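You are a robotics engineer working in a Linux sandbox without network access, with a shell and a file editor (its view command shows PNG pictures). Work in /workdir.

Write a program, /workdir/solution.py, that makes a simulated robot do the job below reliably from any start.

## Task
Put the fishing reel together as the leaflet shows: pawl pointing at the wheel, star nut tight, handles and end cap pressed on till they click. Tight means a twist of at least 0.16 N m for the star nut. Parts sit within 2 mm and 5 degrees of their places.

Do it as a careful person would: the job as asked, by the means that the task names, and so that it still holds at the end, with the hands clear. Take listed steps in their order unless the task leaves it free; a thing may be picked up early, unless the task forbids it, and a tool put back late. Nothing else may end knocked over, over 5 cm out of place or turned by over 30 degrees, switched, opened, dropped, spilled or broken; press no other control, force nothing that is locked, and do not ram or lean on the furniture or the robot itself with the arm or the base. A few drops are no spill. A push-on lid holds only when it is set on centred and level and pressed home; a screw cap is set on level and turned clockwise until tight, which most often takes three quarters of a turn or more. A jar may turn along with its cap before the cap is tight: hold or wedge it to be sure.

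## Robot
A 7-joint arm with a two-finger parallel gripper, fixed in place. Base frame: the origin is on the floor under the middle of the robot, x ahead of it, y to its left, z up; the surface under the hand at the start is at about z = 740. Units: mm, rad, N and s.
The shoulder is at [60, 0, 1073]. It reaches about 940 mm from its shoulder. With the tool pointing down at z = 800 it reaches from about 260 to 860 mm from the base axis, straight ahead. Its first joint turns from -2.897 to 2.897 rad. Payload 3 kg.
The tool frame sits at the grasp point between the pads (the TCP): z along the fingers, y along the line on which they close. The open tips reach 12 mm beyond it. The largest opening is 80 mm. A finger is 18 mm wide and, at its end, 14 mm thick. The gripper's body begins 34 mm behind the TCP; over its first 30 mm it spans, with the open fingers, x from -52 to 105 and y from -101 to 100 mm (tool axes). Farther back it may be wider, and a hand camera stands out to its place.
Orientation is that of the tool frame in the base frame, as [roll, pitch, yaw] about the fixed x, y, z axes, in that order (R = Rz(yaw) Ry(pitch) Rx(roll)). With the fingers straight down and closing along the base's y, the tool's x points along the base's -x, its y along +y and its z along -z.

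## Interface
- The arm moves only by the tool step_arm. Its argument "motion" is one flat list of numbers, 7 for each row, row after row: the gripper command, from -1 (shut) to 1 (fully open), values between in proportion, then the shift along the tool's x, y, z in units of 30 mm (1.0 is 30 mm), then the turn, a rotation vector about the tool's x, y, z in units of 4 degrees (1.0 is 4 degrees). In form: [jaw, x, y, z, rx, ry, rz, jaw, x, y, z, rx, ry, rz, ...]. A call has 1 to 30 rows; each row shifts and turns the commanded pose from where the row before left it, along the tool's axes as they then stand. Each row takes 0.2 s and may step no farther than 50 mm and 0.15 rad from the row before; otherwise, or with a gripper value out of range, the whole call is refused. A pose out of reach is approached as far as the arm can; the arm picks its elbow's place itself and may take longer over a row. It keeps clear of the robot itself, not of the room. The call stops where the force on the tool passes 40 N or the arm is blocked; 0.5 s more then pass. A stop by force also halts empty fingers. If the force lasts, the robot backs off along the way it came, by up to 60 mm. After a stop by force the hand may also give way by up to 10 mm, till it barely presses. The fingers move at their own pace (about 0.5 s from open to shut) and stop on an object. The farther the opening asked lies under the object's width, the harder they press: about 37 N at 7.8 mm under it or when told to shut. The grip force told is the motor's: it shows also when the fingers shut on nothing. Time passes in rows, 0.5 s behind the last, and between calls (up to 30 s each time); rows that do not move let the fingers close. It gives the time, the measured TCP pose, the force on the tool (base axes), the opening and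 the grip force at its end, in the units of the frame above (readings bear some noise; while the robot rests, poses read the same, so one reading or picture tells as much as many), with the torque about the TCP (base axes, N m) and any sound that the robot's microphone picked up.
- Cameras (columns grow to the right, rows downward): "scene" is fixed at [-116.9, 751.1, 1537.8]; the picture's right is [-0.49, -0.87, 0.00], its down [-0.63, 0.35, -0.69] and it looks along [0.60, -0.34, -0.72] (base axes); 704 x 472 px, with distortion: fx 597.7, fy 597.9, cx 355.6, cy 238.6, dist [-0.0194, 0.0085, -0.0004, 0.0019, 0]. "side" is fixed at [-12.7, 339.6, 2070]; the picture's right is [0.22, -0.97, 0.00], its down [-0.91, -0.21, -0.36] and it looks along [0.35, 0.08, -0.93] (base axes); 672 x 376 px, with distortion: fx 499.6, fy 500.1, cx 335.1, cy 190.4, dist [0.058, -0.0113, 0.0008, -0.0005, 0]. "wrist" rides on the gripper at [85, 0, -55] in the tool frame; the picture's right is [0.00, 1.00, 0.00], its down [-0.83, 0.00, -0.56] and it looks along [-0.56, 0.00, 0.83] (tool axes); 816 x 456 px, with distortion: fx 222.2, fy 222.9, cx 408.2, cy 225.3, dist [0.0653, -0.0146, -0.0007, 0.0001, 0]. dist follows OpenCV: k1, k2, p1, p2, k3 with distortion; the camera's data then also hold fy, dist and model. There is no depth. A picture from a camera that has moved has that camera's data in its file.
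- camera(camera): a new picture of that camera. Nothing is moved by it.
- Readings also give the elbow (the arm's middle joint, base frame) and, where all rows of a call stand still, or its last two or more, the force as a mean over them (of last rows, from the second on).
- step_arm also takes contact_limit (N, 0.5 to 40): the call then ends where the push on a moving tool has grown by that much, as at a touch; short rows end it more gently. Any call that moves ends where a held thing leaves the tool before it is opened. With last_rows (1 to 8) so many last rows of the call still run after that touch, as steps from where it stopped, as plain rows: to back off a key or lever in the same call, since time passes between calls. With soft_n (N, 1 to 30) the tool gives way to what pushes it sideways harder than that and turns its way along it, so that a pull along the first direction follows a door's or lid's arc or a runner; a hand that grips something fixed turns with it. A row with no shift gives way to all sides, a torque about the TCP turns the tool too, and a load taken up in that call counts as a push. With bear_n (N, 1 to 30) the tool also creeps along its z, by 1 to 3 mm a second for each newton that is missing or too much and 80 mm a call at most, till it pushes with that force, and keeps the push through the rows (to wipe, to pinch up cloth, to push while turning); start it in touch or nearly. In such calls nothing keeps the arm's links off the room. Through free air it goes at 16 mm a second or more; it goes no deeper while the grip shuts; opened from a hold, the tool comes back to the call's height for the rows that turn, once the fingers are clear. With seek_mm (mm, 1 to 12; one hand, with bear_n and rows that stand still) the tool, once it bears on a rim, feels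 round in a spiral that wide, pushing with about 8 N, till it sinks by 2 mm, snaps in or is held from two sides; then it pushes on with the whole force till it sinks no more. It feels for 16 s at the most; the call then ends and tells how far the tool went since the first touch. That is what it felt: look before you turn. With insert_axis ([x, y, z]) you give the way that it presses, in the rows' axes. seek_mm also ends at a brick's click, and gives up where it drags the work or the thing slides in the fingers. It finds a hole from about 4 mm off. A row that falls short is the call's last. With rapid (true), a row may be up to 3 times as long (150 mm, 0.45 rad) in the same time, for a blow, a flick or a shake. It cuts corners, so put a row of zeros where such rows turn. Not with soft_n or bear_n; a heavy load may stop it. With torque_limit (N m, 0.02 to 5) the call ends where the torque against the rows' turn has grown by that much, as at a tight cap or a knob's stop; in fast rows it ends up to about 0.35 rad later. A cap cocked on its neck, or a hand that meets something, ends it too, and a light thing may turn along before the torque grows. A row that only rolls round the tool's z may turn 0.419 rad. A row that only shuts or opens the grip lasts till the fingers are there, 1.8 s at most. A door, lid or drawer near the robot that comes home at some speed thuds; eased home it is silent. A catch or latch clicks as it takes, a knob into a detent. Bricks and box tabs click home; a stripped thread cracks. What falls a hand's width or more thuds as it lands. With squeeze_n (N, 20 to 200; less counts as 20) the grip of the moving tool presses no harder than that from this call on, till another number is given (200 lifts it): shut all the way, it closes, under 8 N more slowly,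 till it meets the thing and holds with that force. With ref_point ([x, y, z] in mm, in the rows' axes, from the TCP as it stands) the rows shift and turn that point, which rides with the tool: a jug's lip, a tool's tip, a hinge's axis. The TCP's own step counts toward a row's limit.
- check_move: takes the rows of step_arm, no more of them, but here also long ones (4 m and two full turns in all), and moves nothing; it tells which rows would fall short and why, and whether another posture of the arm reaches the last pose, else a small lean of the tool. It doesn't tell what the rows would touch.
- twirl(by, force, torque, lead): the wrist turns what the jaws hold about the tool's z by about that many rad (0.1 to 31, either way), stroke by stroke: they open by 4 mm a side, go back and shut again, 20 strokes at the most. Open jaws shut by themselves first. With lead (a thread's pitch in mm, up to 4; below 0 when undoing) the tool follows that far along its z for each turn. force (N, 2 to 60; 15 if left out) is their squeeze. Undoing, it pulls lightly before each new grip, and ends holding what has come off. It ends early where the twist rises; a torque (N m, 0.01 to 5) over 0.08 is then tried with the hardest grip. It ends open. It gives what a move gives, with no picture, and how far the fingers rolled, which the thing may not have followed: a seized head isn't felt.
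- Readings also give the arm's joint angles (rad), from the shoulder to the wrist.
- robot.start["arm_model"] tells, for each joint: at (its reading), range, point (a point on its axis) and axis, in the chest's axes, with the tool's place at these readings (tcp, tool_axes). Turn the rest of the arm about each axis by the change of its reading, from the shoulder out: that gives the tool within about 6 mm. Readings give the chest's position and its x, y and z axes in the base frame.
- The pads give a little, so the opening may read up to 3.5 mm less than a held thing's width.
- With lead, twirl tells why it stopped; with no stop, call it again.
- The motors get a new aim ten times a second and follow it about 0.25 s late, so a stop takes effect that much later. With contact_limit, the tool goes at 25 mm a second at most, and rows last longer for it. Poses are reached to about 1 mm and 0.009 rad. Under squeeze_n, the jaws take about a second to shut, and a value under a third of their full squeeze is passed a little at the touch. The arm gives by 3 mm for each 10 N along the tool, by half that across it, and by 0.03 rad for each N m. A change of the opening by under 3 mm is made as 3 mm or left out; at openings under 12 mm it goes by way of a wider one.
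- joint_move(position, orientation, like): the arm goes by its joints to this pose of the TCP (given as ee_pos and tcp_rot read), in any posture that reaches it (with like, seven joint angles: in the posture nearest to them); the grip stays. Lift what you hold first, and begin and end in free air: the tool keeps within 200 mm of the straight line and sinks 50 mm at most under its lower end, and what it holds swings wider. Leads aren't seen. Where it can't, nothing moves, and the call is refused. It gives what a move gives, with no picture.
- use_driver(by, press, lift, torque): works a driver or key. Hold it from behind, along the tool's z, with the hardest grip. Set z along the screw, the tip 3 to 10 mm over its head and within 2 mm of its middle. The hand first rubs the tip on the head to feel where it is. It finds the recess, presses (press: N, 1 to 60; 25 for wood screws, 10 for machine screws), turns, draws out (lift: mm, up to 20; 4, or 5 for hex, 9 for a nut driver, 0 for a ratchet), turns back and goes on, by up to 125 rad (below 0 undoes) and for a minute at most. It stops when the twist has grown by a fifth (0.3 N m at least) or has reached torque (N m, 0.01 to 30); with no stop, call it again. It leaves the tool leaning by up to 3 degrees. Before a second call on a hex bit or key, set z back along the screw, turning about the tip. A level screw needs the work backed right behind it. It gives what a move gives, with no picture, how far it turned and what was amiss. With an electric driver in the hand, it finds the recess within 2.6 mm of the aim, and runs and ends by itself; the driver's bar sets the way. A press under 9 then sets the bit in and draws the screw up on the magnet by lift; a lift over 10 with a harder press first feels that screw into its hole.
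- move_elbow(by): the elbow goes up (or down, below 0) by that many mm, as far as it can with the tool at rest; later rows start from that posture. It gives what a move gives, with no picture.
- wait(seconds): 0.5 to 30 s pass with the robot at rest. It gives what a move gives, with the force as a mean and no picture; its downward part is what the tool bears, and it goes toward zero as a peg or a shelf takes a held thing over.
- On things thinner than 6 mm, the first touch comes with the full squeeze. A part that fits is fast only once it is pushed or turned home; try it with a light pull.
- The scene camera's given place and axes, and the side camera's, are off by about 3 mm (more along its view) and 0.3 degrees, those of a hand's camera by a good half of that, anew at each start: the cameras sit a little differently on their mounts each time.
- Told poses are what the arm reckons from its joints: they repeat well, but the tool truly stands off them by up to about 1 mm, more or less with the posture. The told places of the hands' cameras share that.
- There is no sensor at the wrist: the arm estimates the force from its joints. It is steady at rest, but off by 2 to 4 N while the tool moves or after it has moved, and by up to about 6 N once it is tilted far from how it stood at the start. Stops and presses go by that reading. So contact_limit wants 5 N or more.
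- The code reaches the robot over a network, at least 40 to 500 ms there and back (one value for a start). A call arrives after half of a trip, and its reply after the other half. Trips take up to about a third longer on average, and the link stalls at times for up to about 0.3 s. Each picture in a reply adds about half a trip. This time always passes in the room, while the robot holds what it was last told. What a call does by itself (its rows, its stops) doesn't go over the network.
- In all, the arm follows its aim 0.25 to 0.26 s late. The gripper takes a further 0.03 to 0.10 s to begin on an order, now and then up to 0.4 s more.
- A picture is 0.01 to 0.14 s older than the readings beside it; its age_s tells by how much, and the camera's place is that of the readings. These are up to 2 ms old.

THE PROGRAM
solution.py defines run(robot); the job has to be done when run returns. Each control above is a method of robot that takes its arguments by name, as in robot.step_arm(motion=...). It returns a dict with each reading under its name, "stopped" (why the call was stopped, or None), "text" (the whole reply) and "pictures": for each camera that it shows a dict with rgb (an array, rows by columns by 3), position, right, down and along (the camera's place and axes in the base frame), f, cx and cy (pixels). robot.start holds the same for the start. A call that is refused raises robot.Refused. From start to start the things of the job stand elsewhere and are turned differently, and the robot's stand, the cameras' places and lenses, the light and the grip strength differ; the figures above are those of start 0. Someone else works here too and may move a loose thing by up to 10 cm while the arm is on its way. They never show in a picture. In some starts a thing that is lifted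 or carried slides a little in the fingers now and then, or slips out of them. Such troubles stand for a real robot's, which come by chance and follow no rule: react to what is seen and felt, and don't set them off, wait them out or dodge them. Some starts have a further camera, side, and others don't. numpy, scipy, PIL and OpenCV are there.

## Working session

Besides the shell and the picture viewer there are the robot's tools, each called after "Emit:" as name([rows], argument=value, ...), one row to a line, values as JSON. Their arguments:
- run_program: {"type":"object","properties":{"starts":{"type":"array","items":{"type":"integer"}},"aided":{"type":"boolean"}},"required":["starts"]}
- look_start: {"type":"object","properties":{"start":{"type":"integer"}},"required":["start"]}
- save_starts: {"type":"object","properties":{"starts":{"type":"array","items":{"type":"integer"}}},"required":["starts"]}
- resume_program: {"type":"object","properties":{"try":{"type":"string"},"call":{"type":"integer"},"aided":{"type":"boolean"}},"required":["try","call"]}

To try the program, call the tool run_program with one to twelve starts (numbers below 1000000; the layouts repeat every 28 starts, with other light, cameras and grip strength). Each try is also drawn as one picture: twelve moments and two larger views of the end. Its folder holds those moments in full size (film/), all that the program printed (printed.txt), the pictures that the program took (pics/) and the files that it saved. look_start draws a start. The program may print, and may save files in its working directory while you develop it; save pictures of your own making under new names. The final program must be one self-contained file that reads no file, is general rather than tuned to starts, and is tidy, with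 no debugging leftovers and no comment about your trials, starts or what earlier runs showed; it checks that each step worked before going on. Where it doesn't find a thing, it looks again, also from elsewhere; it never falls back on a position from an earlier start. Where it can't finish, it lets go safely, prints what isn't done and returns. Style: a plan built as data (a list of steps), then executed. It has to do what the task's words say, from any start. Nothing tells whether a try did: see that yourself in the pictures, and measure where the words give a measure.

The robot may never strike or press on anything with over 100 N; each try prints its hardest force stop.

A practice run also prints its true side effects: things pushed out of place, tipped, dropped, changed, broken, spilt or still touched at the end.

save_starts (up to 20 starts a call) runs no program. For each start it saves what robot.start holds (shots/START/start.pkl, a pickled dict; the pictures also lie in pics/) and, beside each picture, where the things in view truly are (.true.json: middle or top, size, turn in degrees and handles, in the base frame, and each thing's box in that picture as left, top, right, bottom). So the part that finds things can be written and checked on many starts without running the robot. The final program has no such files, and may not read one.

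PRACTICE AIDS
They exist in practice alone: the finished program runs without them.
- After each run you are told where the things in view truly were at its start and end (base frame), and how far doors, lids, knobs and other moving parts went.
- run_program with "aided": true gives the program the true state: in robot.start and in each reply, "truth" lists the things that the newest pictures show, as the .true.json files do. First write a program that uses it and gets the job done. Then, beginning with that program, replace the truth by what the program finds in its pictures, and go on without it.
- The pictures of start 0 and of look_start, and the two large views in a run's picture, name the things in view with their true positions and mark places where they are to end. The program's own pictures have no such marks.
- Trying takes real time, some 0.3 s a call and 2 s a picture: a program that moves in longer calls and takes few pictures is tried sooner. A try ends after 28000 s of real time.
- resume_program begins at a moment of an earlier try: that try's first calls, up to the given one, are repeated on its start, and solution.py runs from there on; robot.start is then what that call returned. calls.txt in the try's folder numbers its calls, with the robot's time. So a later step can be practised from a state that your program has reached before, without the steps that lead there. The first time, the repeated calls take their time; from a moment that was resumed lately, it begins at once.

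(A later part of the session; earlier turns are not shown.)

```bash
cd /workdir && cat src/b_models.py src/c_vision.py
```

```text
# ---------------------------------------------------------------- models

# Colours as (mean, spread) of [log red/green, log blue/green, log green], less the table's.
# Some have several means: matt, gleaming and shaded, or from afar and from close by.
BRASS = [(0.64, -0.86, 0.15), (0.42, -0.58, 0.85), (0.76, -1.15, -0.40)], (0.15, 0.26, 0.60)
BLACK = [(0.35, 0.00, -0.45), (0.42, -0.02, -0.95)], (0.12, 0.10, 0.40)
RED = [(1.30, -0.12, -0.30), (1.50, -0.22, -1.10)], (0.30, 0.14, 0.50)
STEEL = (0.40, -0.04, 0.35), (0.11, 0.13, 0.60)
CREAM = (0.42, -0.11, 0.63), (0.11, 0.13, 0.42)
LEATHER = [(0.68, -0.60, 0.35), (0.77, -0.70, 0.27)], (0.10, 0.14, 0.40)
SEAL = [(0.85, -0.06, 0.05), (1.20, -0.20, -0.28)], (0.25, 0.12, 0.50)
VARNISH = [(0.88, -0.42, -0.26), (0.85, -0.47, -0.70)], (0.20, 0.20, 0.40)
WOOD = (0.66, -0.44, 0.00), (0.12, 0.14, 0.55)
BLUE = (0.14, 0.18, -0.12), (0.14, 0.07, 0.50)
TABLE = (0.00, 0.00, 0.00), (0.16, 0.10, 0.60)
PAPER = (0.42, -0.16, 0.20), (0.12, 0.14, 0.60)

TABLE_TOP = 740.0
RIDGES, RACK_TOP, RIDGE_TOP = (-50, 0, 50), 7.5, 15.0
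SPINDLE_TOP = np.array([0.0, 0.0, 140.0])
PAWL_PIN = np.array([0.0, -41.7, 45.5])
HANDLE_PINS = {'right pin': np.array([-54.2, 0.0, 46.5]), 'left pin': np.array([54.2, 0.0, 46.5])}
CAMERA = np.array([85.0, 0.0, -55.0])


def disc_shape(radius, height, rings, colour, paint_radius, wall_shows=True):
    shape = Shape().drum(radius, 0, height, outlined=wall_shows).rings(height, radius, *rings)
    if wall_shows:
        shape.rings(0, radius)
    return shape.paint(colour, level(circle(paint_radius), height), np.r_[circle(radius + 7), circle(1, 5)])


def wheel_shape():
    shape = Shape().drum(18.5, 0, 9.8, outlined=False).rings(0.3, 19.1).rings(9.8, 18.5, 6)
    return shape.paint(BRASS, level(circle(12), 10), np.r_[circle(26), circle(1, 5)])


def pawl_shape():
    turn = np.radians(np.linspace(69.5, 290.5, 14))
    outline = np.r_[7.15 * np.c_[np.cos(turn), np.sin(turn)], [[20.4, 0]]]
    shape = Shape().drum(7.15, 0, 11.6).block(outline, 0, 11.6)
    shape.loop(level(outline, 11.6)).loop(level(outline, 0)).rings(11.6, 3.45).rings(0, 3.45).line((20.4, 0, 0), (20.4, 0, 11.6))
    face = [(6, 0), (7, 2), (7, -2), (9, 0), (11, 0), (13, 0), (2, 5), (2, -5)]
    core = [(0, 3), (0, -3), (2, 0), (4, 3), (4, -3), (6, 0)]
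    return shape.paint(RED, np.r_[level(face, 11.6), level(core, 2)], circle(21, at=(5, 0)))


def nut_shape():
    shape, outline = Shape().drum(16.1, 0, 12.3, outlined=False).rings(12.3, 5.25), []
    lobe = [(15.4, -4.8), (22.4, -4), (23.9, -2), (23.9, 2), (22.4, 4), (15.4, 4.8), (13.9, 8)]
    for yaw in range(0, 360, 60):
        corners = apply(frame(yaw=yaw), level(lobe, 12.3))
        shape.block(corners[:6, :2], 0, 12.3)
        outline.extend(corners)
    face = np.r_[circle(10.5, 12), circle(19, 6)]
    return shape.loop(np.array(outline)).paint(STEEL, level(face, 12.3), np.r_[circle(31), circle(1, 5)])


def pin_shape(shape, at):
    """Adds one of the spool's pins."""
    return shape.drum(2.8, 28.7, 46, at).rings(46, 2.1, at=at).rings(28.7, 2.8, at=at)


def spool_shape():
    shape = Shape(2.5).drum(70.3, 0, 28.7, outlined=False).drum(20.9, 28.7, 42.9, outlined=False)
    shape.rings(28.7, 70.3).rings(42.9, 20.9, 14.45)
    shape.spacing = 1.2
    for pin in HANDLE_PINS.values():
        pin_shape(shape, pin[:2])
    return shape.paint(VARNISH, level(np.r_[circle(40), circle(63)], 28.7), circle(90))


def knob_shape(shape, at, foot):
    """Adds a handle that stands upright."""
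    for low, high, radius, top_radius in ((0, 19, 10.6, 10.6), (19, 27.3, 10.6, 11.9), (27.3, 31, 11.9, 8.2)):
        shape.drum(radius, foot + low, foot + high, at, top_radius)
    return shape.rings(foot, 10.4, 3.4, at=at).rings(foot + 27.3, 11.9, at=at).rings(foot + 31, 8.2, at=at)


def handle_shape():
    """The origin is at the mouth of the hole; z points to the head."""
    return knob_shape(Shape(), (0, 0), 0).paint(CREAM, [(0, y, z) for y in (-5, 0, 5) for z in (7, 13, 19, 25)], circle(27))


@functools.lru_cache(maxsize=None)
def marks_shape(covered):
    """What shows the spool's turn: its pins, with handles on the first so many of them."""
    shape = Shape()
    for index, pin in enumerate(HANDLE_PINS.values()):
        knob_shape(shape, pin[:2], 30) if index < covered else pin_shape(shape, pin[:2])
    return shape


def cap_shape():
    shape = Shape(mouth=6.15).drum(8.8, 0, 13.8).drum(8.8, 13.8, 18, top_radius=5)
    shape.rings(0, 8.8, shape.mouth).rings(8, 8.8).rings(13.8, 8.8).rings(18, 5)
    return shape.paint(BRASS, level(np.r_[circle(4, 6), circle(1.5, 3)], 15), np.r_[circle(15), circle(20)])


def base_shape():
    """The origin is on the table under the spindle; x points to the foot at the back."""
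    board = rectangle(-84.8, 100.1, -85.1, 85.1)
    shape = Shape(3).block(board, 0, 28).loop(level(board, 28)).drum(72, 28, 35, outlined=False).rings(35, 72)
    shape.rings(28, 72).block(rectangle(88, 93, -36, 36), 28, 46).block(rectangle(70, 90, -10, 10), 28, 35)
    shape.spacing = 1.2
    shape.drum(9, 35, 39.5, outlined=False).rings(39.5, 9).drum(4.75, 39.5, SPINDLE_TOP[2]).rings(SPINDLE_TOP[2], 4)
    shape.drum(2.5, 35, PAWL_PIN[2], PAWL_PIN[:2], outlined=False)
    for x in (-9.5, 9.5):
        guide = rectangle(x - 1.6, x + 1.6, -50.1, -33.2)
        shape.block(guide, 35, 38.4).loop(level(guide, 38.4))
    wood = [(x, y) for x in (-76, -60, 60, 76, 92) for y in (-62, 62, -78, 78)] + [(-79, 0), (0, 79), (0, -79)]
    beside = [(x, y) for x in (-70, 0, 90) for y in (-110, 110)]
    return shape.paint(BLUE, level(circle(58), 35)).paint(WOOD, level(wood, 28), beside)


def rack_shape():
    board = rectangle(-30, 30, -80, 80)
    shape = Shape(3).block(board, 0, RACK_TOP).loop(level(board, RACK_TOP))
    for y in RIDGES:
        shape.block(rectangle(-25, 25, y - 3.5, y + 3.5), RACK_TOP, RIDGE_TOP)
    wood = [(x, y) for x in (-22, 0, 22) for y in (-73, -25, 25, 73)]
    beside = [(x, y) for x in (-42, 42) for y in (-60, -20, 20, 60)] + [(0, -90), (0, 90)]
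    return shape.paint(WOOD, level(wood, RACK_TOP), beside)


def leaflet_shape():
    """The origin is the middle of the lower edge; the sheet leans back along x."""
    sheet = np.array([[0, -210, 3], [0, 210, 3], [112, 210, 265], [112, -210, 265]], float)
    shape = Shape(6).solid(np.r_[sheet, sheet + [8, 0, 0]]).block(rectangle(0, 190, -210, 210), 0, 4).loop(sheet)
    across = np.linspace(-200, 200, 21)
    before = [(-12, y) for y in across] + [(8, y) for y in (-245, -235, -225, 225, 235, 245)]
    return shape.paint(PAPER, [(x, y, 12) for x in (5, 12) for y in across], before)


@functools.lru_cache(maxsize=None)
def hand_shape(opening):
    """The gripper, its camera and the wrist, in the tool's axes."""
    shape = Shape()
    for side in (-1, 1):
        tip = [(x, y, z) for x in (-9, 9) for y in (0, 14) for z in (-6, 12)]
        shank = [(x, y, z) for x in (-10.5, 10.5) for y, z in ((8, -6), (15, -5), (26, -21), (26, -34), (11, -34))]
        for corners in (tip, shank):
            shape.solid((np.array(corners, float) + [0, opening / 2, 0]) * [1, side, 1])
    shape.solid(np.r_[level(rectangle(-22, 22, -101, 101), -34), level(rectangle(-32, 32, -102, 102), -62),
                      level(rectangle(-32, 32, -102, 102), -100)])
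    return shape


def body_shape():
    """What rides on the hand outside the camera's view."""
    shape = Shape().block(rectangle(-54, -28, -45, 45), -90, -38).drum(62, -265, -100, outlined=False)
    camera = [(x, y, z) for y in (-45, 45) for x, z in ((95, -49), (106, -60), (90, -95), (70, -64))]
    return shape.solid(camera).block(rectangle(30, 90, -30, 30), -125, -75)


def pad_shape(opening):
    """The edges of the two dark pads, on which the hand's camera is calibrated."""
    lines = np.array([[(8.8, 9.43, -4), (8.8, 9.43, 7.5)], [(-7, 8.42, -5.47), (7, 8.42, -5.47)],
                      [(8.8, 1, 9.5), (8.8, 8, 9.5)], [(8.8, 1.5, -5.47), (8.8, 7.5, -5.47)],
                      [(8.8, 14.39, -3.5), (8.8, 14.39, 7.5)]]) + [0, opening / 2, 0]
    shape = Shape(0.9)
    for start, end in np.r_[lines, lines * [1, -1, 1]]:
        shape.line(start, end)
    return shape


@dataclass(eq=False)
class Kind:
    """A sort of thing. period: the turn after which it looks the same, 0 if it is round.
    width: between the pads. hold: how high over its foot the grasp point belongs.
    tilts: the least, the best and the greatest tilt of the tool against its axis.
    can_lie: whether it can be taken from its side. flank: the bearing of the side on which it would lie.
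    grip_period: the turn from one way of gripping it to the next. leans: in which it may rest, on its side or its head."""
    name: str
    shape: Shape
    period: float = 0.0
    height: float = 0.0
    width: float = 0.0
    hold: float = 13.0
    tilts: tuple = (-25, 0, 28)
    can_lie: bool = False
    flank: float = 0.0
    grip_period: float = 15.0
    leans: tuple = (87.5,)

    def yaws(self, step):
        return np.arange(0, self.period or 1, step)

    def middle(self, thing):
        return apply(thing.pose, UP * self.height / 2)

    def is_on_edge(self, thing):
        return lean_of(thing.pose) > 60 and not self.can_lie

    def stances(self, step, fallen=False):
        """The poses in which it rests on a level surface at the origin, in groups that look alike."""
        groups = [[frame(yaw=yaw) for yaw in self.yaws(step)]]
        for lean in self.leans if fallen else self.leans[:self.can_lie]:
            tipped = frame(pitch=lean) @ frame(-UP * self.height / 2, -self.flank)
            tipped[2, 3] -= apply(tipped, self.shape.skin)[:, 2].min()
            poses = [frame(yaw=yaw) @ tipped for yaw in np.arange(0, 360, step)]
            groups += [[tipped]] if lean == 180 else np.array_split(poses, 4 if fallen else 2)
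        return groups

    def leanings(self):
        """The poses in which it is propped on an edge, with its rim on a level surface."""
        return [frame(UP * self.width / 2 * np.sin(np.radians(lean)), way, lean) @ frame(yaw=yaw)
                for lean in range(10, 41, 5) for way in range(0, 360, 15) for yaw in self.yaws(15)]


BODY = body_shape()
BASE = Kind('reel base', base_shape(), 360)
RACK = Kind('rack', rack_shape(), 180)
LEAFLET = Kind('leaflet', leaflet_shape(), 360)
WHEEL = Kind('click wheel', wheel_shape(), 0, 10, 37)
PAWL = Kind('pawl', pawl_shape(), 360, 12, 14, 19.5, (24, 28, 30), flank=69.5, grip_period=360)
BEARING = Kind('bearing', disc_shape(13, 7.7, [10.7, 8.1, 5.5], SEAL, 9.4, False), 0, 8, 26, 14)
SPOOL = Kind('spool', spool_shape(), 180, 43, 42, 46, (-12, 0, 24))
WASHER = Kind('washer', disc_shape(14.9, 3.2, [5.55], LEATHER, 10.5, False), 0, 4, 30, 10)
COLLAR = Kind('collar', disc_shape(16.8, 8.7, [5.7], BLACK, 11.5), 0, 9, 34)
NUT = Kind('star nut', nut_shape(), 60, 13, 44, flank=30, grip_period=60)
HANDLE = Kind('handle', handle_shape(), 0, 31, 22, 22.5, (-10, 55, 62), can_lie=True, leans=(87.5, 180))
CAP = Kind('end cap', cap_shape(), 0, 18, 18, 14.5, (-25, 0, 62), can_lie=True, leans=(90, 134, 180))
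PARTS = (SPOOL, WHEEL, PAWL, BEARING, WASHER, COLLAR, NUT, HANDLE, CAP)


# ---------------------------------------------------------------- pictures

LIKELY, CREDIBLE, SURE, CERTAIN = 0.3, 0.38, 0.45, 0.62     # scores of a sighting


class View:
    """A picture with its camera, and the things that are known to stand in its way."""

    def __init__(self, picture, screens=(), shift=(0, 0, 0), table_tone=(0, 0, 0)):
        self.axes = np.array([picture['right'], picture['down'], picture['along']], float)
        self.eye = np.array(picture['position'], float) + np.dot(shift, self.axes)
        self.focal = np.array([picture['f'], picture.get('fy', picture['f'])])
        self.middle = np.array([picture['cx'], picture['cy']])
        self.distortion = picture.get('dist', [0] * 5)
        self.screens = list(screens)
        image = cv2.GaussianBlur(np.asarray(picture['rgb'], np.float32), (0, 0), 0.6)
        self.size = np.array(image.shape[1::-1])
        across, down = (cv2.Scharr(image, cv2.CV_32F, *way) / 32 for way in ((1, 0), (0, 1)))
        self.slopes = np.dstack([(a * b).mean(2) for a, b in ((across, across), (across, down), (down, down))])
        self.light = cv2.GaussianBlur(image.mean(2), (0, 0), 2.5) + 40
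        red, green, blue = np.moveaxis(np.log(image + 8), 2, 0)
        self.tones = np.dstack([red - green, blue - green, green])
        self.table_tone = np.array(table_tone, float)

    def project(self, points):
        local = (points - self.eye) @ self.axes.T
        depth = np.maximum(local[..., 2], 1e-3)
        x, y = np.clip(local[..., 0] / depth, -2, 2), np.clip(local[..., 1] / depth, -2, 2)
        k1, k2, p1, p2, k3 = self.distortion
        r2 = np.minimum(x * x + y * y, 5.0)
        scale = 1 + r2 * (k1 + r2 * (k2 + r2 * k3))
        bent = np.stack([x * scale + 2 * p1 * x * y + p2 * (r2 + 2 * x * x),
                         y * scale + p1 * (r2 + 2 * y * y) + 2 * p2 * x * y], -1)
        return bent * self.focal + self.middle

    def sees(self, points, screens=()):
        pixels = self.project(points)
        seen = ((pixels > 3) & (pixels < self.size - 4)).all(1) & ((points - self.eye) @ self.axes[2] > 10)
        for thing in (*self.screens, *screens):
            seen[seen] = thing.shape.entry(thing.pose, self.eye, points[seen]) >= 1
        return seen

    @staticmethod
    def sample(image, pixels):
        """Reads an image at a 2-D array of pixel positions."""
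        return cv2.remap(image, pixels.astype(np.float32), None, cv2.INTER_LINEAR, borderMode=cv2.BORDER_REPLICATE)

    def find_table_tone(self):
        """The colour of the blue-green table top, to which all other colours are referred."""
        tones = self.tones[::4, ::4].reshape(-1, 3)
        cloth = tones[(tones[:, 0] < -0.2) & (np.abs(tones[:, 1]) < 0.2)]
        return np.median(cloth if len(cloth) > 100 else tones, axis=0)

    def tones_at(self, points):
        return self.sample(self.tones, self.project(points)) - self.table_tone

    def likeness(self, colour, points):
        """From 0 to 1: how like the colour the picture is at a 2-D array of points."""
        (means, spread), tones = colour, self.tones_at(points)
        return np.exp(-0.5 * np.min([(((tones - mean) / spread) ** 2).sum(-1) for mean in np.atleast_2d(means)], axis=0))

    def contrast(self, pixels, normals):
        """The strength of edges across the normals, in grey values per pixel, and the same from 0 to 1."""
        xx, xy, yy = np.moveaxis(self.sample(self.slopes, pixels), -1, 0)
        nx, ny = normals[..., 0], normals[..., 1]
        power = np.maximum(xx * nx * nx + 2 * xy * nx * ny + yy * ny * ny, 0)
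        strength = np.sqrt(power)
        aligned = power / (xx + yy + 1e-6)
        return strength, aligned ** 2 * strength / (strength + 0.03 * self.sample(self.light, pixels))

    def trace(self, thing, screens=()):
        """The thing's visible edge points: in the room, in the picture, their normals there, and px per mm.
        Points that fall together in the picture count once."""
        points, tangents = thing.shape.edges(thing.pose, self.eye)
        seen = np.flatnonzero(self.sees(points, (thing, *screens)))
        cells = np.round(self.project(points[seen]) / self.focal * np.linalg.norm(thing.place - self.eye))
        seen = seen[np.unique(cells @ [1, 1j], return_index=True)[1]]
        points, tangents = points[seen], tangents[seen]
        pixels = self.project(points)
        motion = np.stack([self.project(points + 0.1 * axis) - pixels for axis in np.eye(3)], -1) / 0.1
        along = unit(np.einsum('nij,nj->ni', motion, tangents))
        return points, pixels, np.c_[-along[:, 1], along[:, 0]], motion


def search(shape, poses, shifts, views, screens=()):
    """Tries every pose with every shift and gives the thing whose edges lie best in the views."""
    best_score, best_pose = -1.0, poses[0]
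    for pose in poses:
        total, count = np.zeros(len(shifts)), 8.0
        for view in views:
            points, pixels, normals, motion = view.trace(Thing(shape, pose), screens)
            if len(points):
                total += view.contrast(pixels + np.einsum('nij,sj->sni', motion, shifts), normals)[1].sum(1)
                count += len(points)
        if total.max() / count > best_score:
            best_score, best_pose = total.max() / count, frame(shifts[total.argmax()]) @ pose
    return Thing(shape, best_pose)


def nearest_edges(view, pixels, normals, reach):
    """For each point, how far along its normal the likeliest edge lies (px), and how clear that edge is."""
    steps = np.arange(-reach - 0.5, reach + 0.6, 0.25)
    strength, clearness = view.contrast(pixels[:, None] + steps[:, None] * normals[:, None], normals[:, None])
    strength = cv2.GaussianBlur(strength, (7, 1), 1.5)
    before, here, after = strength[:, :-2], strength[:, 1:-1], strength[:, 2:]
    merit = clearness[:, 1:-1] * ((here > before) & (here >= after))
    rows = np.arange(len(pixels))
    best = (merit * np.sqrt(here) * np.exp(-(steps[1:-1] / reach) ** 2)).argmax(1)
    a, b, c = before[rows, best], here[rows, best], after[rows, best]
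    return steps[best + 1] + 0.125 * np.clip((c - a) / (2 * b - a - c + 1e-6), -1, 1), merit[rows, best]


def fit(thing, views, slack, screens=(), axes=np.eye(3), reaches=(3, 3, 2, 1.5, 1.25, 1.25)):
    """Moves the thing onto its edges in the views. slack tells how far it may be off along and about
    the axes. Gives the fitted thing and the share of its edges that were found."""
    scale = np.r_[slack[:3], np.radians(slack[3:])]
    state, pose, support = np.zeros(6), thing.pose, 0.0
    for reach in reaches:
        matrix, pull, found, count = np.eye(6), -state, 0.0, 8.0
        for view in views:
            points, pixels, normals, motion = view.trace(Thing(thing.shape, pose), screens)
            if len(points):
                offsets, clearness = nearest_edges(view, pixels, normals, reach)
                rates = np.einsum('ni,nij->nj', normals, motion)
                rates = np.c_[rates @ axes, np.cross(points - pose[:3, 3], rates) @ axes] * scale
                weights = 3 * clearness ** 2 / (1 + (offsets / (0.35 * reach)) ** 2)
                matrix += rates.T @ (rates * weights[:, None])
                pull = pull + rates.T @ (weights * offsets)
                found += ((clearness > 0.35) & (np.abs(offsets) < 0.8)).sum()
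                count += len(points)
        state = state + np.linalg.solve(matrix, pull)
        pose = thing.pose.copy()
        pose[:3, 3] += axes @ (state * scale)[:3]
        pose[:3, :3] = Rotation.from_rotvec(axes @ (state * scale)[3:]).as_matrix() @ pose[:3, :3]
        support = found / count
    return Thing(thing.shape, pose), support


def colour_match(thing, view, screens):
    """From 0 to 1: how well a part's colour shows in the view; a third of its points is enough.
    A mouth that faces the camera has to be dark."""
    (colour, points, _), = thing.shape.paints
    points = apply(thing.pose, points)
    points = points[view.sees(points, screens)]
    match = min(1.0, 3 * view.likeness(colour, points[None]).mean()) if len(points) else 0.0
    if thing.shape.mouth and thing.pose[:3, 2] @ unit(thing.place - view.eye) > 0.3:
        mouth = apply(thing.pose, level(circle(0.55 * thing.shape.mouth), 0))
        brightness = np.median(view.tones_at(mouth[None])[..., 2])
        match *= np.interp(brightness, (-1.2, -0.7), (1, 0.6))
    return match


def ground_height(spots, things):
    """The height of whatever is uppermost at the spots."""
    floor = level(spots, TABLE_TOP)
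    depth = np.ones(len(floor))
    for thing in things:
        near = np.linalg.norm(spots - thing.place[:2], axis=1) < np.linalg.norm(thing.shape.skin, axis=1).max()
        entry = thing.shape.entry(thing.pose, floor[near] + 300 * UP, floor[near], shrink=0)
        depth[near] = np.minimum(depth[near], entry)
    return TABLE_TOP + 300 * (1 - depth)


class Chart:
    """The table seen from above, put together from several views."""
    CELL = 2.5

    def __init__(self, views, middle, extent, supports=(), screens=()):
        self.views, self.screens = views, (*supports, *screens)
        self.grid = lattice(-extent, extent, -extent, extent, self.CELL) + middle[:2]
        spots, size = self.grid.reshape(-1, 2), self.grid.shape[:2]
        self.ground = maximum_filter(ground_height(spots, supports).reshape(size), 5)
        coarse = np.dstack([self.grid, self.ground + 12])[::2, ::2]
        masks = [view.sees(coarse.reshape(-1, 3), self.screens).reshape(coarse.shape[:2]) for view in views]
        self.masks = [cv2.resize(mask.astype(np.float32), size[::-1]) for mask in masks]
        cloth = cv2.morphologyEx((self.likeness(TABLE, 0) > 0.4).astype(np.uint8), cv2.MORPH_OPEN, np.ones((9, 9)))
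        hull = cv2.convexHull(cv2.findNonZero(cloth if cloth.any() else cloth + 1))
        self.on_table = cv2.fillConvexPoly(np.zeros(size, np.uint8), hull, 1)
        self.table_outline = self.grid[hull[:, 0, 1], hull[:, 0, 0]].astype(np.float32)

    def likeness(self, colour, height):
        points = np.dstack([self.grid, self.ground + height])
        total = sum(view.likeness(colour, points) * mask for view, mask in zip(self.views, self.masks))
        return (total / np.maximum(sum(self.masks), 1)).astype(np.float32)

    def response(self, image, inside, outside):
        """At every cell, the image's mean over the offsets inside less its mean over those outside."""
        reach = int(np.abs(np.r_[inside, outside]).max() / self.CELL) + 2
        kernel = np.zeros((2 * reach + 1,) * 2, np.float32)
        for offsets, sign in ((inside, 1), (outside, -1)):
            np.add.at(kernel, tuple((offsets / self.CELL + reach).round().astype(int).T), sign / max(len(offsets), 1))
        return cv2.filter2D(image, -1, kernel, borderType=cv2.BORDER_CONSTANT)

    def peaks(self, kind, poses, count):
        """Where the kind's colours show best in one of these poses."""
        images = [self.likeness(colour, apply(poses[0], inside)[:, 2].mean()) for colour, inside, _ in kind.shape.paints]
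        best, choice = np.zeros(self.ground.shape), np.zeros(self.ground.shape, int)
        for index, pose in enumerate(poses):
            turn = frame(yaw=heading(pose[:3, 1]) - 90)
            score = np.prod([np.maximum(self.response(image, apply(pose, inside)[:, :2], apply(turn, level(outside, 0))[:, :2]), 0)
                             for image, (_, inside, outside) in zip(images, kind.shape.paints)], axis=0) * self.on_table
            choice[score > best] = index
            best = np.maximum(best, score)
        best **= 1 / len(images)
        cells = np.argwhere((best == maximum_filter(best, 9)) & (best > 0.1))
        cells = sorted(map(tuple, cells), key=lambda cell: -best[cell])[:count]
        return [(best[cell], frame((*self.grid[cell], self.ground[cell])), poses[choice[cell]]) for cell in cells]

    def find_base(self):
        """The reel's base, which is set up with its front to the robot; None if it is not seen."""
        bearing = heading(self.grid.mean((0, 1)))
        found = self.find(BASE, 1, [[frame(yaw=bearing + turn) for turn in range(-87, 88, 6)]])
        return next((base for score, base in found if score > LIKELY), None)

    def find(self, kind, count=3, stances=None):
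        """The likeliest sightings of a kind of thing, as (score, thing), best first."""
        found = []
        shifts = level(lattice(-7.5, 7.5, -7.5, 7.5, 1.5).reshape(-1, 2), 0)
        for poses in stances or kind.stances(6 if kind.period == 180 else 15):
            for strength, spot, stance in self.peaks(kind, poses, count + 1):
                nearby = poses if kind in PARTS else [frame(yaw=turn) @ stance for turn in np.arange(-4.5, 5, 1.5)]
                thing = search(kind.shape, [spot @ pose for pose in nearby], shifts, self.views, self.screens)
                thing, support = fit(thing, self.views, (3, 3, kind in PARTS, 0, 0, 5), self.screens)
                found.append((np.sqrt(strength * support), thing))
        best = []
        for score, thing in sorted(found, key=lambda sighting: -sighting[0]):
            if all(np.linalg.norm(kind.middle(thing) - kind.middle(other)) > 18 for _, other in best):
                best.append((score, thing))
        return best[:count]
```

```bash
cd /workdir && cat src/e_bench.py; cat dev/debug.py dev/inject.py; cat dev/lg.sh dev/sum.sh dev/ed.py
```

```text
# ---------------------------------------------------------------- the bench

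class Bench:
    """What is known to be on the table. The poses of the mounted parts are in the base's axes."""

    def __init__(self):
        self.base = self.rack = self.leaflet = self.table_outline = None
        self.loose = {kind: [] for kind in PARTS}
        self.mounted, self.home, self.fallen = {}, [], set()

    def on_reel(self, step):
        return Thing(step.part.shape, self.base.pose @ self.mounted[step])

    def mount(self, step, thing):
        self.mounted[step] = np.linalg.inv(self.base.pose) @ thing.pose

    def unmount(self, step):
        self.mounted.pop(step, None)
        self.home = [other for other in self.home if other is not step]

    def seated(self, step):
        """Notes that the step's part is home."""
        yaw = self.on_reel(step).yaw
        if step.facing is not None:
            yaw -= step.part.period * round(self.turn_of(step, 360) / step.part.period)
        self.mount(step, Thing(step.part.shape, frame(self.seat(step), yaw)))
        self.home += [step] * (step not in self.home)
        if not self.missing(step.part):
            self.loose[step.part] = []

    def turn_of(self, step, period):
        """How far the step's part is turned from the way that it is to face."""
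        return wrap(self.on_reel(step).yaw - self.base.yaw - step.facing, period)

    @property
    def spool_step(self):
        return next((step for step in self.home if step.part is SPOOL), None)

    def fixed(self, but=None):
        return [self.base, self.rack, self.leaflet, *(self.on_reel(step) for step in self.mounted if step is not but)]

    def things(self, but=None):
        loose = [thing for things in self.loose.values() for thing in things if thing is not but]
        return self.fixed(but) + loose

    def cloud(self, but=None):
        return np.concatenate([apply(thing.pose, thing.shape.skin) for thing in self.things(but)])

    def note(self, kind, thing):
        """A loose part has been measured: it takes the place of all that was sighted there, but for what it lies on."""
        for other, things in self.loose.items():
            things[:] = [old for old in things if old.heights[1] < thing.heights[0] + 2 or (
                np.linalg.norm(other.middle(old) - kind.middle(thing)) > 16 and old.shape.gap(old.pose, kind.middle(thing)[None]) > 0)]
        self.loose[kind].insert(0, thing)

    def missing(self, kind):
        return sum(step.part is kind and step not in self.mounted for step in PLAN)

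    def dropped(self, kind, place):
        """A part has fallen from a place: it is sought under there first, and may have landed on its side."""
        self.fallen.add(kind)
        self.loose[kind].insert(0, Thing(kind.shape, frame((*place[:2], ground_height(place[None, :2], self.fixed())[0]))))

    def is_on_base(self, kind, thing):
        return self.base.shape.gap(self.base.pose, level(kind.middle(thing)[None, :2], TABLE_TOP + 14)) < 0

    def is_free(self, kind, thing):
        """Whether a sighting can be of a loose part: on the reel only after a fall, and not where one is mounted."""
        return (kind in self.fallen or not self.is_on_base(kind, thing)) and all(
            np.linalg.norm((kind.middle(thing) - self.on_reel(step).place)[:2]) > 16 for step in self.mounted)

    def taken(self, kind, thing):
        """A part is in the hand, so that its other sightings on the reel were false."""
        self.loose[kind] = [other for other in self.loose[kind] if other is not thing and not self.is_on_base(kind, other)]

    def post(self, step):
        """The top of the spindle or pin that the step's part goes on."""
        if step.post in HANDLE_PINS:
            return apply(self.on_reel(self.spool_step).pose, HANDLE_PINS[step.post])
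        return apply(self.base.pose, SPINDLE_TOP if step.post == 'spindle' else PAWL_PIN)

    def seat(self, step):
        """Where the foot of the step's part belongs."""
        return np.r_[self.post(step)[:2], TABLE_TOP + step.seat]

    def ridges(self):
        return [self.rack.pose @ frame((0, y, RIDGE_TOP)) for y in RIDGES]

    def supports(self, kind):
        """What a part may rest on: the fixed things, or after a fall also the spool and the other parts, if they are where they seem."""
        others = [thing for other, things in self.loose.items() if other is not kind for thing in things]
        spool = [thing for thing in others if thing.shape is SPOOL.shape][:1]
        return [self.fixed() + spool, self.fixed() + others] if kind in self.fallen else [self.fixed()]

    def rests(self, kind, spot):
        """The ways in which a part near a spot may rest, as (height of the ground, poses that look alike)."""
        spots = spot[:2] + np.r_[circle(5, 6), circle(11, 12), circle(17, 18)]
        heights = np.unique(np.round([ground_height(spots, things) for things in self.supports(kind)], 1))
        heights = heights[np.diff(heights, append=np.inf) > 0.6][:6]
        propped = [(height, kind.leanings()) for height in heights[:-1] if kind.width > 2 * kind.height]
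        return [(height, poses) for height in heights for poses in kind.stances(15, kind in self.fallen)] + propped

    def bears(self, kind, thing):
        """Whether a part in this pose neither cuts into what is under it nor would fall."""
        foot = np.concatenate([circle(share * kind.width / 2, int(40 * share)) for share in (0.4, 0.7, 0.95)])
        points = apply(thing.pose, np.r_[kind.shape.skin, level(foot, 0)])

        def rests_on(things):
            gaps = points[:, 2] - ground_height(points[:, :2], things)
            feet = (points[gaps < 2.5, :2] - kind.middle(thing)[:2]).astype(np.float32)
            return np.percentile(gaps, 8) > -2.5 and len(feet) > 0 and cv2.pointPolygonTest(cv2.convexHull(feet), (0, 0), True) > -5
        return any(map(rests_on, self.supports(kind)))

    def clearance(self, pose, opening, cloud, load=None, floor=-np.inf):
        """The gap between the hand, with its load, and the table's things; the fingers may come down to floor."""
        tool, hand = tool_frame(pose), hand_shape(round(opening))
        gap = min(BODY.gap(tool, cloud), hand.gap(tool, cloud[cloud[:, 2] > floor]),
                  apply(tool, BODY.skin)[:, 2].min() - TABLE_TOP)
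        if floor < TABLE_TOP:
            gap = min(gap, apply(tool, hand.skin)[:, 2].min() - TABLE_TOP)
        if load:
            gap = min(gap, load.shape.gap(tool @ load.pose, cloud), apply(tool @ load.pose, load.shape.skin)[:, 2].min() - TABLE_TOP)
        return gap

    def hides(self, pose, spot):
        """Whether a spot is out of the camera's sight from this pose of the tool."""
        eye = apply(tool_frame(pose), CAMERA)
        return any(thing.shape.entry(thing.pose, eye, spot[None])[0] < 1 for thing in self.fixed())

    def room(self, spots, but=None):
        """How far each spot is from the table's edge and from its things, the high ones counting as nearer."""
        cloud = self.cloud(but)
        return np.array([min(np.min(np.linalg.norm(cloud[:, :2] - spot[:2], axis=1) - np.minimum(cloud[:, 2] - TABLE_TOP, 50)),
                             cv2.pointPolygonTest(self.table_outline, tuple(spot[:2]), True)) for spot in spots])

    def free_spots(self, near):
        """Spots on the table with room for the hand all round, the nearest first."""
        spots = lattice(-700, 700, -700, 700, 25).reshape(-1, 2)
        spots = spots[np.abs(np.linalg.norm(spots, axis=1) - 520) < 130]
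        cost = np.linalg.norm(spots - near[:2], axis=1) - 10 * np.minimum(self.room(spots), 70)
        return level(spots[np.argsort(cost)], TABLE_TOP)


# ---------------------------------------------------------------- seeing

class Eye:
    """Finds and measures things with the hand's camera."""

    def __init__(self, arm, bench):
        self.arm, self.bench = arm, bench
        self.shift, self.table_tone, self.base_fits = np.zeros(3), np.zeros(3), 0

    def look(self):
        hand = Thing(hand_shape(round(self.arm.width)), self.arm.tool)
        return View(self.arm.picture(), [hand], self.shift, self.table_tone)

    def in_hand(self):
        return [self.arm.held] if self.arm.load else []

    def calibrate(self):
        """Finds where the camera truly sits from the open fingers in its picture; tells whether they were seen."""
        view, tool = View(self.arm.picture()), self.arm.tool
        shifts = np.array(list(itertools.product(np.arange(-5.6, 5.7, 0.7), repeat=3)))
        pads, support = fit(search(pad_shape(self.arm.width), [tool], shifts, [view]), [view], (5, 5, 5, 0, 0, 0))
        self.shift, self.table_tone = view.axes @ (tool[:3, 3] - pads.place), view.find_table_tone()
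        return support >= 0.5

    def find_fixtures(self, views, middle):
        """Finds the base, the rack and the leaflet behind them; tells whether all were seen."""
        bench, chart = self.bench, Chart(views, middle, 600)
        base, racks = chart.find_base(), [rack for score, rack in chart.find(RACK, 1) if score > CREDIBLE]
        if not (base and racks) or np.linalg.norm(racks[0].place - base.place) < 115:
            return False
        facing = [[frame(yaw=base.yaw + turn) for turn in range(-30, 31, 5)]]
        for _, leaflet in chart.find(LEAFLET, 4, facing):
            if 100 < apply(np.linalg.inv(base.pose), leaflet.place)[0] < 330:
                sideways = np.outer(np.arange(-80, 81, 1.5), leaflet.pose[:3, 1])
                bench.leaflet = fit(search(LEAFLET.shape, [leaflet.pose], sideways, views), views, (3, 3, 0, 0, 0, 1))[0]
                bench.base, bench.rack, bench.table_outline = base, racks[0], chart.table_outline
                return True
        return False

    def chart(self, views, middle, extent):
        base, rack, leaflet, *mounted = self.bench.fixed()
        return Chart(views, middle, extent, [base, rack, *mounted], [leaflet])

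    def refit(self, thing, view, screens):
        """A thing that stands level, measured anew; None where it is not seen."""
        shifts = level(lattice(-3, 3, -3, 3, 0.75).reshape(-1, 2), 0)
        thing = search(thing.shape, [thing.pose], shifts, [view], screens)
        thing, support = fit(thing, [view], (1.5, 1.5, 0, 0, 0, 1.5), screens)
        return thing if support > 0.3 else None

    def refit_base(self, view):
        """Measures the base anew. One view tells little of the distance, so that is averaged over all."""
        bench, ahead = self.bench, towards_yaw(self.arm.pose[3])
        base = self.refit(bench.base, view, [*bench.fixed()[1:], *self.in_hand()])
        if base:
            self.base_fits += 1
            farther = (base.place - bench.base.place) @ ahead
            bench.base = Thing(base.shape, frame(-ahead * farther * (1 - 1 / self.base_fits)) @ base.pose)

    def refit_spool(self, view):
        """Measures the spool's turn by its pins and handles, the next of which may be on or not. Tells whether it was seen."""
        bench, spool = self.bench, self.bench.on_reel(self.bench.spool_step)
        handles = [step for step in bench.home if step.post in HANDLE_PINS]
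        screens = [*self.in_hand(), *(bench.on_reel(step) for step in bench.home if step not in (*handles, bench.spool_step))]
        turned = [spool.pose @ frame(yaw=turn) for turn in range(-60, 61)]
        shifts = np.outer(np.arange(-2, 2.1, 1), towards_yaw(self.arm.pose[3]))
        marks = [marks_shape(covered) for covered in range(len(handles), min(len(handles) + (not self.arm.load), 2) + 1)]
        found, support = max((fit(search(shape, turned, shifts, [view], screens), [view], (0.5, 0.5, 0, 0, 0, 2), screens)
                              for shape in marks), key=lambda fitted: fitted[1])
        if support > LIKELY:
            bench.mount(bench.spool_step, Thing(spool.shape, frame(spool.place, found.yaw)))
            for step in handles:
                bench.seated(step)
        return support > LIKELY

    def measure(self, kind, spot, views):
        """The part that rests near a spot, as (score, thing). The last view is the newest."""
        screens, best = self.bench.fixed(), (0.0, None)
        views = [view for view in views[:-1] if np.linalg.norm(spot - view.eye) < 220 and view.sees(spot[None], screens)] + views[-1:]
        wide, narrow = (level(lattice(-reach, reach, -reach, reach, 1).reshape(-1, 2), 0) for reach in (12, 1))
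        for height, poses in self.bench.rests(kind, spot):
            thing = search(kind.shape, [frame((*spot[:2], height)) @ pose for pose in poses], wide, views, screens)
            middle, lean = kind.middle(thing), lean_of(thing.pose)
            turns = range(-9, 10, 3) if 5 < lean < 175 else kind.yaws(3)
            thing = search(kind.shape, [frame(middle, turn) @ frame(-middle) @ thing.pose for turn in turns], narrow, views, screens)
            rocking = 2.5 if 5 < lean < 60 else 0.1
            fits = [fit(thing, [view], (2, 2, 0.03, rocking, rocking, 5), screens) for view in views]
            score = np.mean([support * colour_match(fitted, view, screens) for (fitted, support), view in zip(fits, views)])
            thing = fits[-1][0]
            sight, afloat = thing.place - views[-1].eye, thing.heights[0] - height
            thing.pose[:3, 3] -= sight * afloat / sight[2]
            if score > best[0] and self.bench.bears(kind, thing):
                best = score, thing
        return best

    def locate(self, kind, guess, views):
        """The likeliest part of this kind at the guess or else not far from it, as (score, thing)."""
        bench, spot = self.bench, kind.middle(guess)
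        if np.linalg.norm(spot - bench.rack.place) < 120:
            bench.rack = self.refit(bench.rack, views[-1], bench.things(bench.rack)[2:]) or bench.rack
        found = [self.measure(kind, spot, views)]
        if found[0][0] < SURE:
            others = [other for _, other in self.chart(views[-1:], spot, 150).find(kind, 2) if bench.is_free(kind, other)]
            found += [self.measure(kind, kind.middle(other), views) for other in others]
        return max(found, key=lambda sighting: sighting[0])

    def measure_load(self, view):
        """Measures how the held part lies between the fingers: much as it was, unless it has plainly slid or swung.
        Tells whether it was seen."""
        tool, held, kind, screens = self.arm.tool, self.arm.held, self.arm.kind, self.bench.fixed()
        axes = np.c_[unit(tool[:3, 0] * [1, 1, 0]), tool[:3, 1], UP]
        thing = search(kind.shape, [held.pose], lattice(-1.5, 1.5, -3, 3, 0.5).reshape(-1, 2) @ axes.T[1:], [view], screens)
        held = Thing(kind.shape, frame((thing.place - held.place) * [1, 1, 0]) @ held.pose)
        thing, support = fit(thing, [view], (0.3, 0.3, 2, 0, 1, 2), screens, axes)
        middle = frame(kind.middle(held), self.arm.pose[3])
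        swung = [middle @ frame(pitch=pitch) @ np.linalg.inv(middle) @ held.pose for pitch in range(-40, 41, 4)]
        slid = search(kind.shape, swung, lattice(-6, 6, -9, 4.5, 0.75).reshape(-1, 2) @ axes.T[::2], [view], screens)
        slid, slid_support = fit(slid, [view], (1, 0.3, 1, 0, 3, 2), screens, axes)
        if slid_support > support + 0.2 and colour_match(slid, view, screens) > 0.8 * colour_match(thing, view, screens):
            thing, support = slid, slid_support
        if support > 0.25:
            self.arm.load = Thing(kind.shape, np.linalg.inv(tool) @ thing.pose)
        return support > 0.25

    def inspect(self, step, view):
        """The step's part as it sits on its post; None if it is not there."""
        bench, kind = self.bench, step.part
        self.refit_base(view)
        bench.unmount(step)
        seat, screens = bench.seat(step), bench.fixed()
        heights = np.arange(0, bench.post(step)[2] - seat[2] + 3, 6)
        shifts = lattice(-2, 2, -3, 3, 0.5).reshape(-1, 2) @ [view.axes[0], UP]
        poses = [frame(seat + UP * height, yaw) for height in heights for yaw in kind.yaws(3)]
        thing, support = fit(search(kind.shape, poses, shifts, [view], screens), [view], (0.2, 0.2, 2, 1, 1, 5), screens)
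        if support * colour_match(thing, view, screens) < LIKELY:
            return None
        bench.mount(step, thing)
        return thing


# ======== development wrapper
import pickle, time, traceback
np.set_printoptions(precision=1, suppress=True, linewidth=200)
_run = run
REC = []
class Spy:
    def __init__(s, r): s.seen = []; s.r, s.start, s.Refused, s.truth, s.n, s.pics, s.clock = r, r.start, r.Refused, [], 0, 0, 0
    def __getattr__(s, name):
        def call(**kw):
            out = getattr(s.r, name)(**kw); s.n += 1
            if name == 'camera':
                s.pics += 1; s.truth = out.get('truth') or []; s.seen += [t for t in s.truth if not any(t['centre'] == u['centre'] for u in s.seen)]
            if 'clock' in out: s.clock = out['clock']
            if name == 'check_move':
                if 'every row is in reach' not in out['text']: log('  check:', out['text'][:160].replace('\n', ' '))
            elif name != 'camera':
                heard = [l for l in out['text'].split('\n') if l.startswith('heard') or 'out of reach' in l]
                if out['stopped'] or heard or name == 'twirl' or np.linalg.norm(out['contact_force']) > 9:
                    log('  ', name[:5], np.array(out['ee_pos']), 'F', np.array(out['contact_force']), 'w', out['gripper_width'], (out['stopped'] or '').replace("the force on the tool changed by as much as was asked; the commanded pose now lies on the row's line, as far along as the tool got", 'TOUCH').split(';')[0][:110], heard or '', out.get('fingers rolled', ''))
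            return out
        return call
def log(*a):
    with open('log.txt', 'a') as f: print(f'{SPY.n:3d} p{SPY.pics} {SPY.clock:.0f}s', *a, file=f)
def versus(kind, thing):
    if thing is None: return 'None'
    key = kind.name.split()[-1]
    c = apply(thing.pose, [6.5 if kind is PAWL else 0, 0, {SPOOL: 47}.get(kind, kind.height) / 2])
    T = [t for t in SPY.truth if t['name'].endswith(key)]
    out = f'{c} lean {lean_of(thing.pose):.0f}'
    if T:
        t = min(T, key=lambda t: np.linalg.norm(t['centre'] - c))
        out += f" ERR {c - t['centre']} tilt {t['tilt']}"
        if lean_of(thing.pose) > 60: out += f" dyaw {wrap(heading(thing.pose[:3, 2]) - t['yaw'] - 180):.0f}"
        elif kind.period: out += f" dyaw {wrap(thing.yaw - t['yaw'] - 180, kind.period):.1f} yaw {wrap(t['yaw'] + 180 - JOB.bench.base.yaw, kind.period):.0f}"
    return out
def kind_of(thing): return next(k for k in PARTS if k.shape is thing.shape)
def state():
    b, a = JOB.bench, JOB.arm
    P = lambda t: None if t is None else t.pose.copy()
    return dict(pic=SPY.pics, call=SPY.n, base=P(b.base), rack=P(b.rack), leaflet=P(b.leaflet), outline=b.table_outline, loose={k.name: [P(t) for t in v] for k, v in b.loose.items()},
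                mounted={PLAN.index(k): v for k, v in b.mounted.items()}, load=a.load and (kind_of(a.load).name, P(a.load)), reading={k: v for k, v in a.reading.items() if k != 'pictures'},
                opening=a.opening, shift=JOB.eye.shift, tone=JOB.eye.table_tone, truth=SPY.truth, step=STEP[0], home=[PLAN.index(k) for k in b.home], fallen=[k.name for k in b.fallen], fits=JOB.eye.base_fits)
STEP = [None]
def hook(cls, name, after=None, before=None):
    old = getattr(cls, name)
    def new(self, *a, **k):
        if before: before(self, *a)
        out = old(self, *a, **k)
        if after: after(self, out, *a)
        return out
    setattr(cls, name, new)
def rec(tag, **k):
    REC.append(dict(tag=tag, **state(), **k)); pickle.dump(REC, open('rec.pkl', 'wb'))
FITS = []
_fit = fit
def fit(*a, **k):
    out = _fit(*a, **k); FITS.append(out[1]); return out
def _step(s, step): STEP[0] = PLAN.index(step); log('STEP', STEP[0], step); rec('step')
hook(Job, 'perform', before=_step)
hook(Eye, 'look', lambda s, out: rec('look'))
hook(Job, 'survey', lambda s, out: log('survey base', s.bench.base.place, round(s.bench.base.yaw, 1), 'leaflet', apply(np.linalg.inv(s.bench.base.pose), s.bench.leaflet.place), {k.name[-6:]: len(v) for k, v in s.bench.loose.items()}, 'cam', s.eye.shift))
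hook(Eye, 'measure', lambda s, out, kind, *a: log('  measure', kind.name, len(a[1]), round(out[0], 2), versus(kind, out[1])))
hook(Eye, 'measure_load', lambda s, out, v: log('  load', np.round(FITS[-2:], 2).tolist(), s.arm.load.place, versus(kind_of(s.arm.load), s.arm.held)), lambda s, v: log('  load prior', s.arm.load.place))
hook(Eye, 'refit_base', lambda s, out, *a: log('  base', s.bench.base.place, round(s.bench.base.yaw, 1)))
hook(Eye, 'refit_spool', lambda s, out, *a: log('  spool', np.round(FITS[-2:], 2), [float(round(heading(p[:, 0]), 1)) for k, p in s.bench.mounted.items() if k.part is SPOOL], [round(wrap(t['yaw'] - s.bench.base.yaw - 90, 180) + 90) for t in SPY.truth if t['name'].endswith('spool') and s.bench.spool_step]))
hook(Eye, 'inspect', lambda s, out, step, v: log('  inspect', round(FITS[-1], 2), out and round(out.place[2] - 740 - step.seat, 1), versus(step.part, out)))
for _n in ('grasp', 'mounting', 'pressing', 'parking', 'dragging', 'tipping', 'viewing', 'pinch'):
    hook(Planner, _n, lambda s, out, *a, _n=_n: log('  plan', _n, out, a[2:] if _n == 'grasp' else ''))
hook(Job, 'press', lambda s, out, *a: log('  pressed', round(out, 1)))
hook(Arm, 'seek', None, lambda s: log('  seek from', s.held.place - JOB.bench.post(PLAN[STEP[0]])))
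hook(Arm, 'grip', None, lambda s, w: s.load and (JOB.bench.spool_step or PLAN[STEP[0]].post not in HANDLE_PINS) and log('  release', s.held.place - JOB.bench.post(PLAN[STEP[0]])))
hook(Job, 'take', lambda s, out, *a: log('  took w', s.arm.width))
hook(Job, 'sight', lambda s, out, kinds, *a: log('  sight', {k.name: [t.place.round().tolist() for t in s.bench.loose[k]] for k in kinds} if len(kinds) == 1 else {k.name[-6:]: [int(min([np.hypot(*(k.middle(t) - u['centre'])[:2]) for u in SPY.seen if u['name'].endswith(k.name[-3:])], default=-1)) for t in s.bench.loose[k]] for k in kinds}))
hook(Arm, 'unwind', lambda s, out: log('  unwound', s.pose, s.reading['joint angles']), lambda s: log('  unwind', s.pose, s.reading['joint angles']))
def _init(s, out, r):
    global JOB
    JOB = s
hook(Job, '__init__', _init)
_print = print
def print(*a, **k):
    if 'file' not in k: log('PRINT', *a)
    if 'file' in k or len(PRINTS) < 0 or a[0].startswith(('Not done', 'The reel')): _print(*a, **k)
    if 'file' not in k: PRINTS.append(a)
PRINTS = []
def run(robot):
    global SPY
    SPY = Spy(robot); t = time.time()
    try: _run(SPY)
    except Exception: _print(traceback.format_exc()[-900:])
    _print('clock', SPY.clock, 'real', round(time.time() - t), 'cpu', round(time.process_time()))

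# ======== injected drops
_travel = Planner.travel
DROP = {}
def travel(s, goal):
    if 'rng' not in DROP:
        DROP['rng'] = rng = np.random.default_rng(int(abs(s.bench.loose[WHEEL][0].place[0]) * 1000) if s.bench.loose[WHEEL] else 0)
        DROP['steps'] = {10, int(rng.integers(8, 10)), *rng.choice(8, 3, replace=False).tolist()}
    if s.arm.load and STEP[0] in DROP['steps'] and np.linalg.norm((goal[:3] - s.bench.post(PLAN[STEP[0]]))[:2]) < 30 and np.linalg.norm((goal - s.arm.pose)[:2]) > 40:
        DROP['steps'].remove(STEP[0]); route = s.route(goal); corners = [s.arm.pose, *route]
        path = [p for a, b in zip(corners, route) for p in between(a, b, 15, 5) if np.abs(a - b).max() > 1]
        s.arm.follow(path[:1 + int(DROP['rng'].integers(int(len(path) * .9)))])
        slip = Slip(s.arm.kind, s.arm.held.place); s.arm.grip(s.arm.gripped + PLAY); SPY.wait(seconds=1.5); SPY.camera(camera='wrist')
        log('DROPPED', slip.kind.name, slip.place, [(t['centre'], t['tilt']) for t in SPY.truth if t['name'].endswith(slip.kind.name[-3:])])
        raise slip
    return _travel(s, goal)
Planner.travel = travel
#!/bin/bash
# lg.sh RUN FROMSTEP TOSTEP
awk -v a="$2" -v b="$3" '/ STEP /{s=$5} (s>=a && s<=b) || (a<0 && s==""){print}' /workdir/runs/$1/log.txt | grep -v "${4:-load prior\|took}" | sed 's/stopped in row//; s/step_ //; s/np.float64//; s/  */ /g; s/it sank and bears again, or is held from two sides/SANK/' | cut -c1-${W:-140}
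#!/bin/bash
# sum.sh RUN : drops, setbacks and force stops of each start
for d in /workdir/runs/$1_*; do echo "== ${d##*start} $(tail -1 $d/log.txt | cut -c1-70)"; grep -E "STEP|DROPPED|PRINT|passed its|unwind" $d/log.txt | sed 's/np.float64//; s/  */ /g' | awk '/ STEP /{if(o)print "  s" s, t0 "-" $3, o; s=$5;t0=$3;o="";next} /DROPPED/{sub(/.*DROPPED /,""); gsub(/\.[0-9]*/,""); sub(/\[[^\]]*\]/,""); o=o " DROP " $0 ";";next} /passed its/{o=o " FORCE;";next} /unwind/{o=o " UNWIND;"; next} /slipped out|put together|Not done/{next} {sub(/.*: /,""); sub(/^the /,""); o=o " " substr($0,1,22) ";"} END{if(o)print "  s" s, t0 "-" $3, o}' | cut -c1-${W:-200}; done
import re
B,C,D,E,F,G=['/workdir/src/'+x+'.py' for x in 'b_models c_vision d_arm e_bench f_moves g_job'.split()]
A='/workdir/src/a_head.py'
def sub(f,a,b,n=1):
    s=open(f).read(); assert s.count(a)>=1,(f,a); open(f,'w').write(s.replace(a,b) if n==0 else s.replace(a,b,n))
def method(f,name,new):
    """replace a method (4-space indent) by new text"""
    s=open(f).read(); m=re.search(r'^    def '+name+r'\(.*?(?=^    (def|@|# ----) ?|^\S|\Z)',s,re.S|re.M); assert m,name
    tail=re.search(r'\n*\Z',m.group(0)).group(0)
    open(f,'w').write(s[:m.start()]+(new.strip('\n')+tail if new else '')+s[m.end():])
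```

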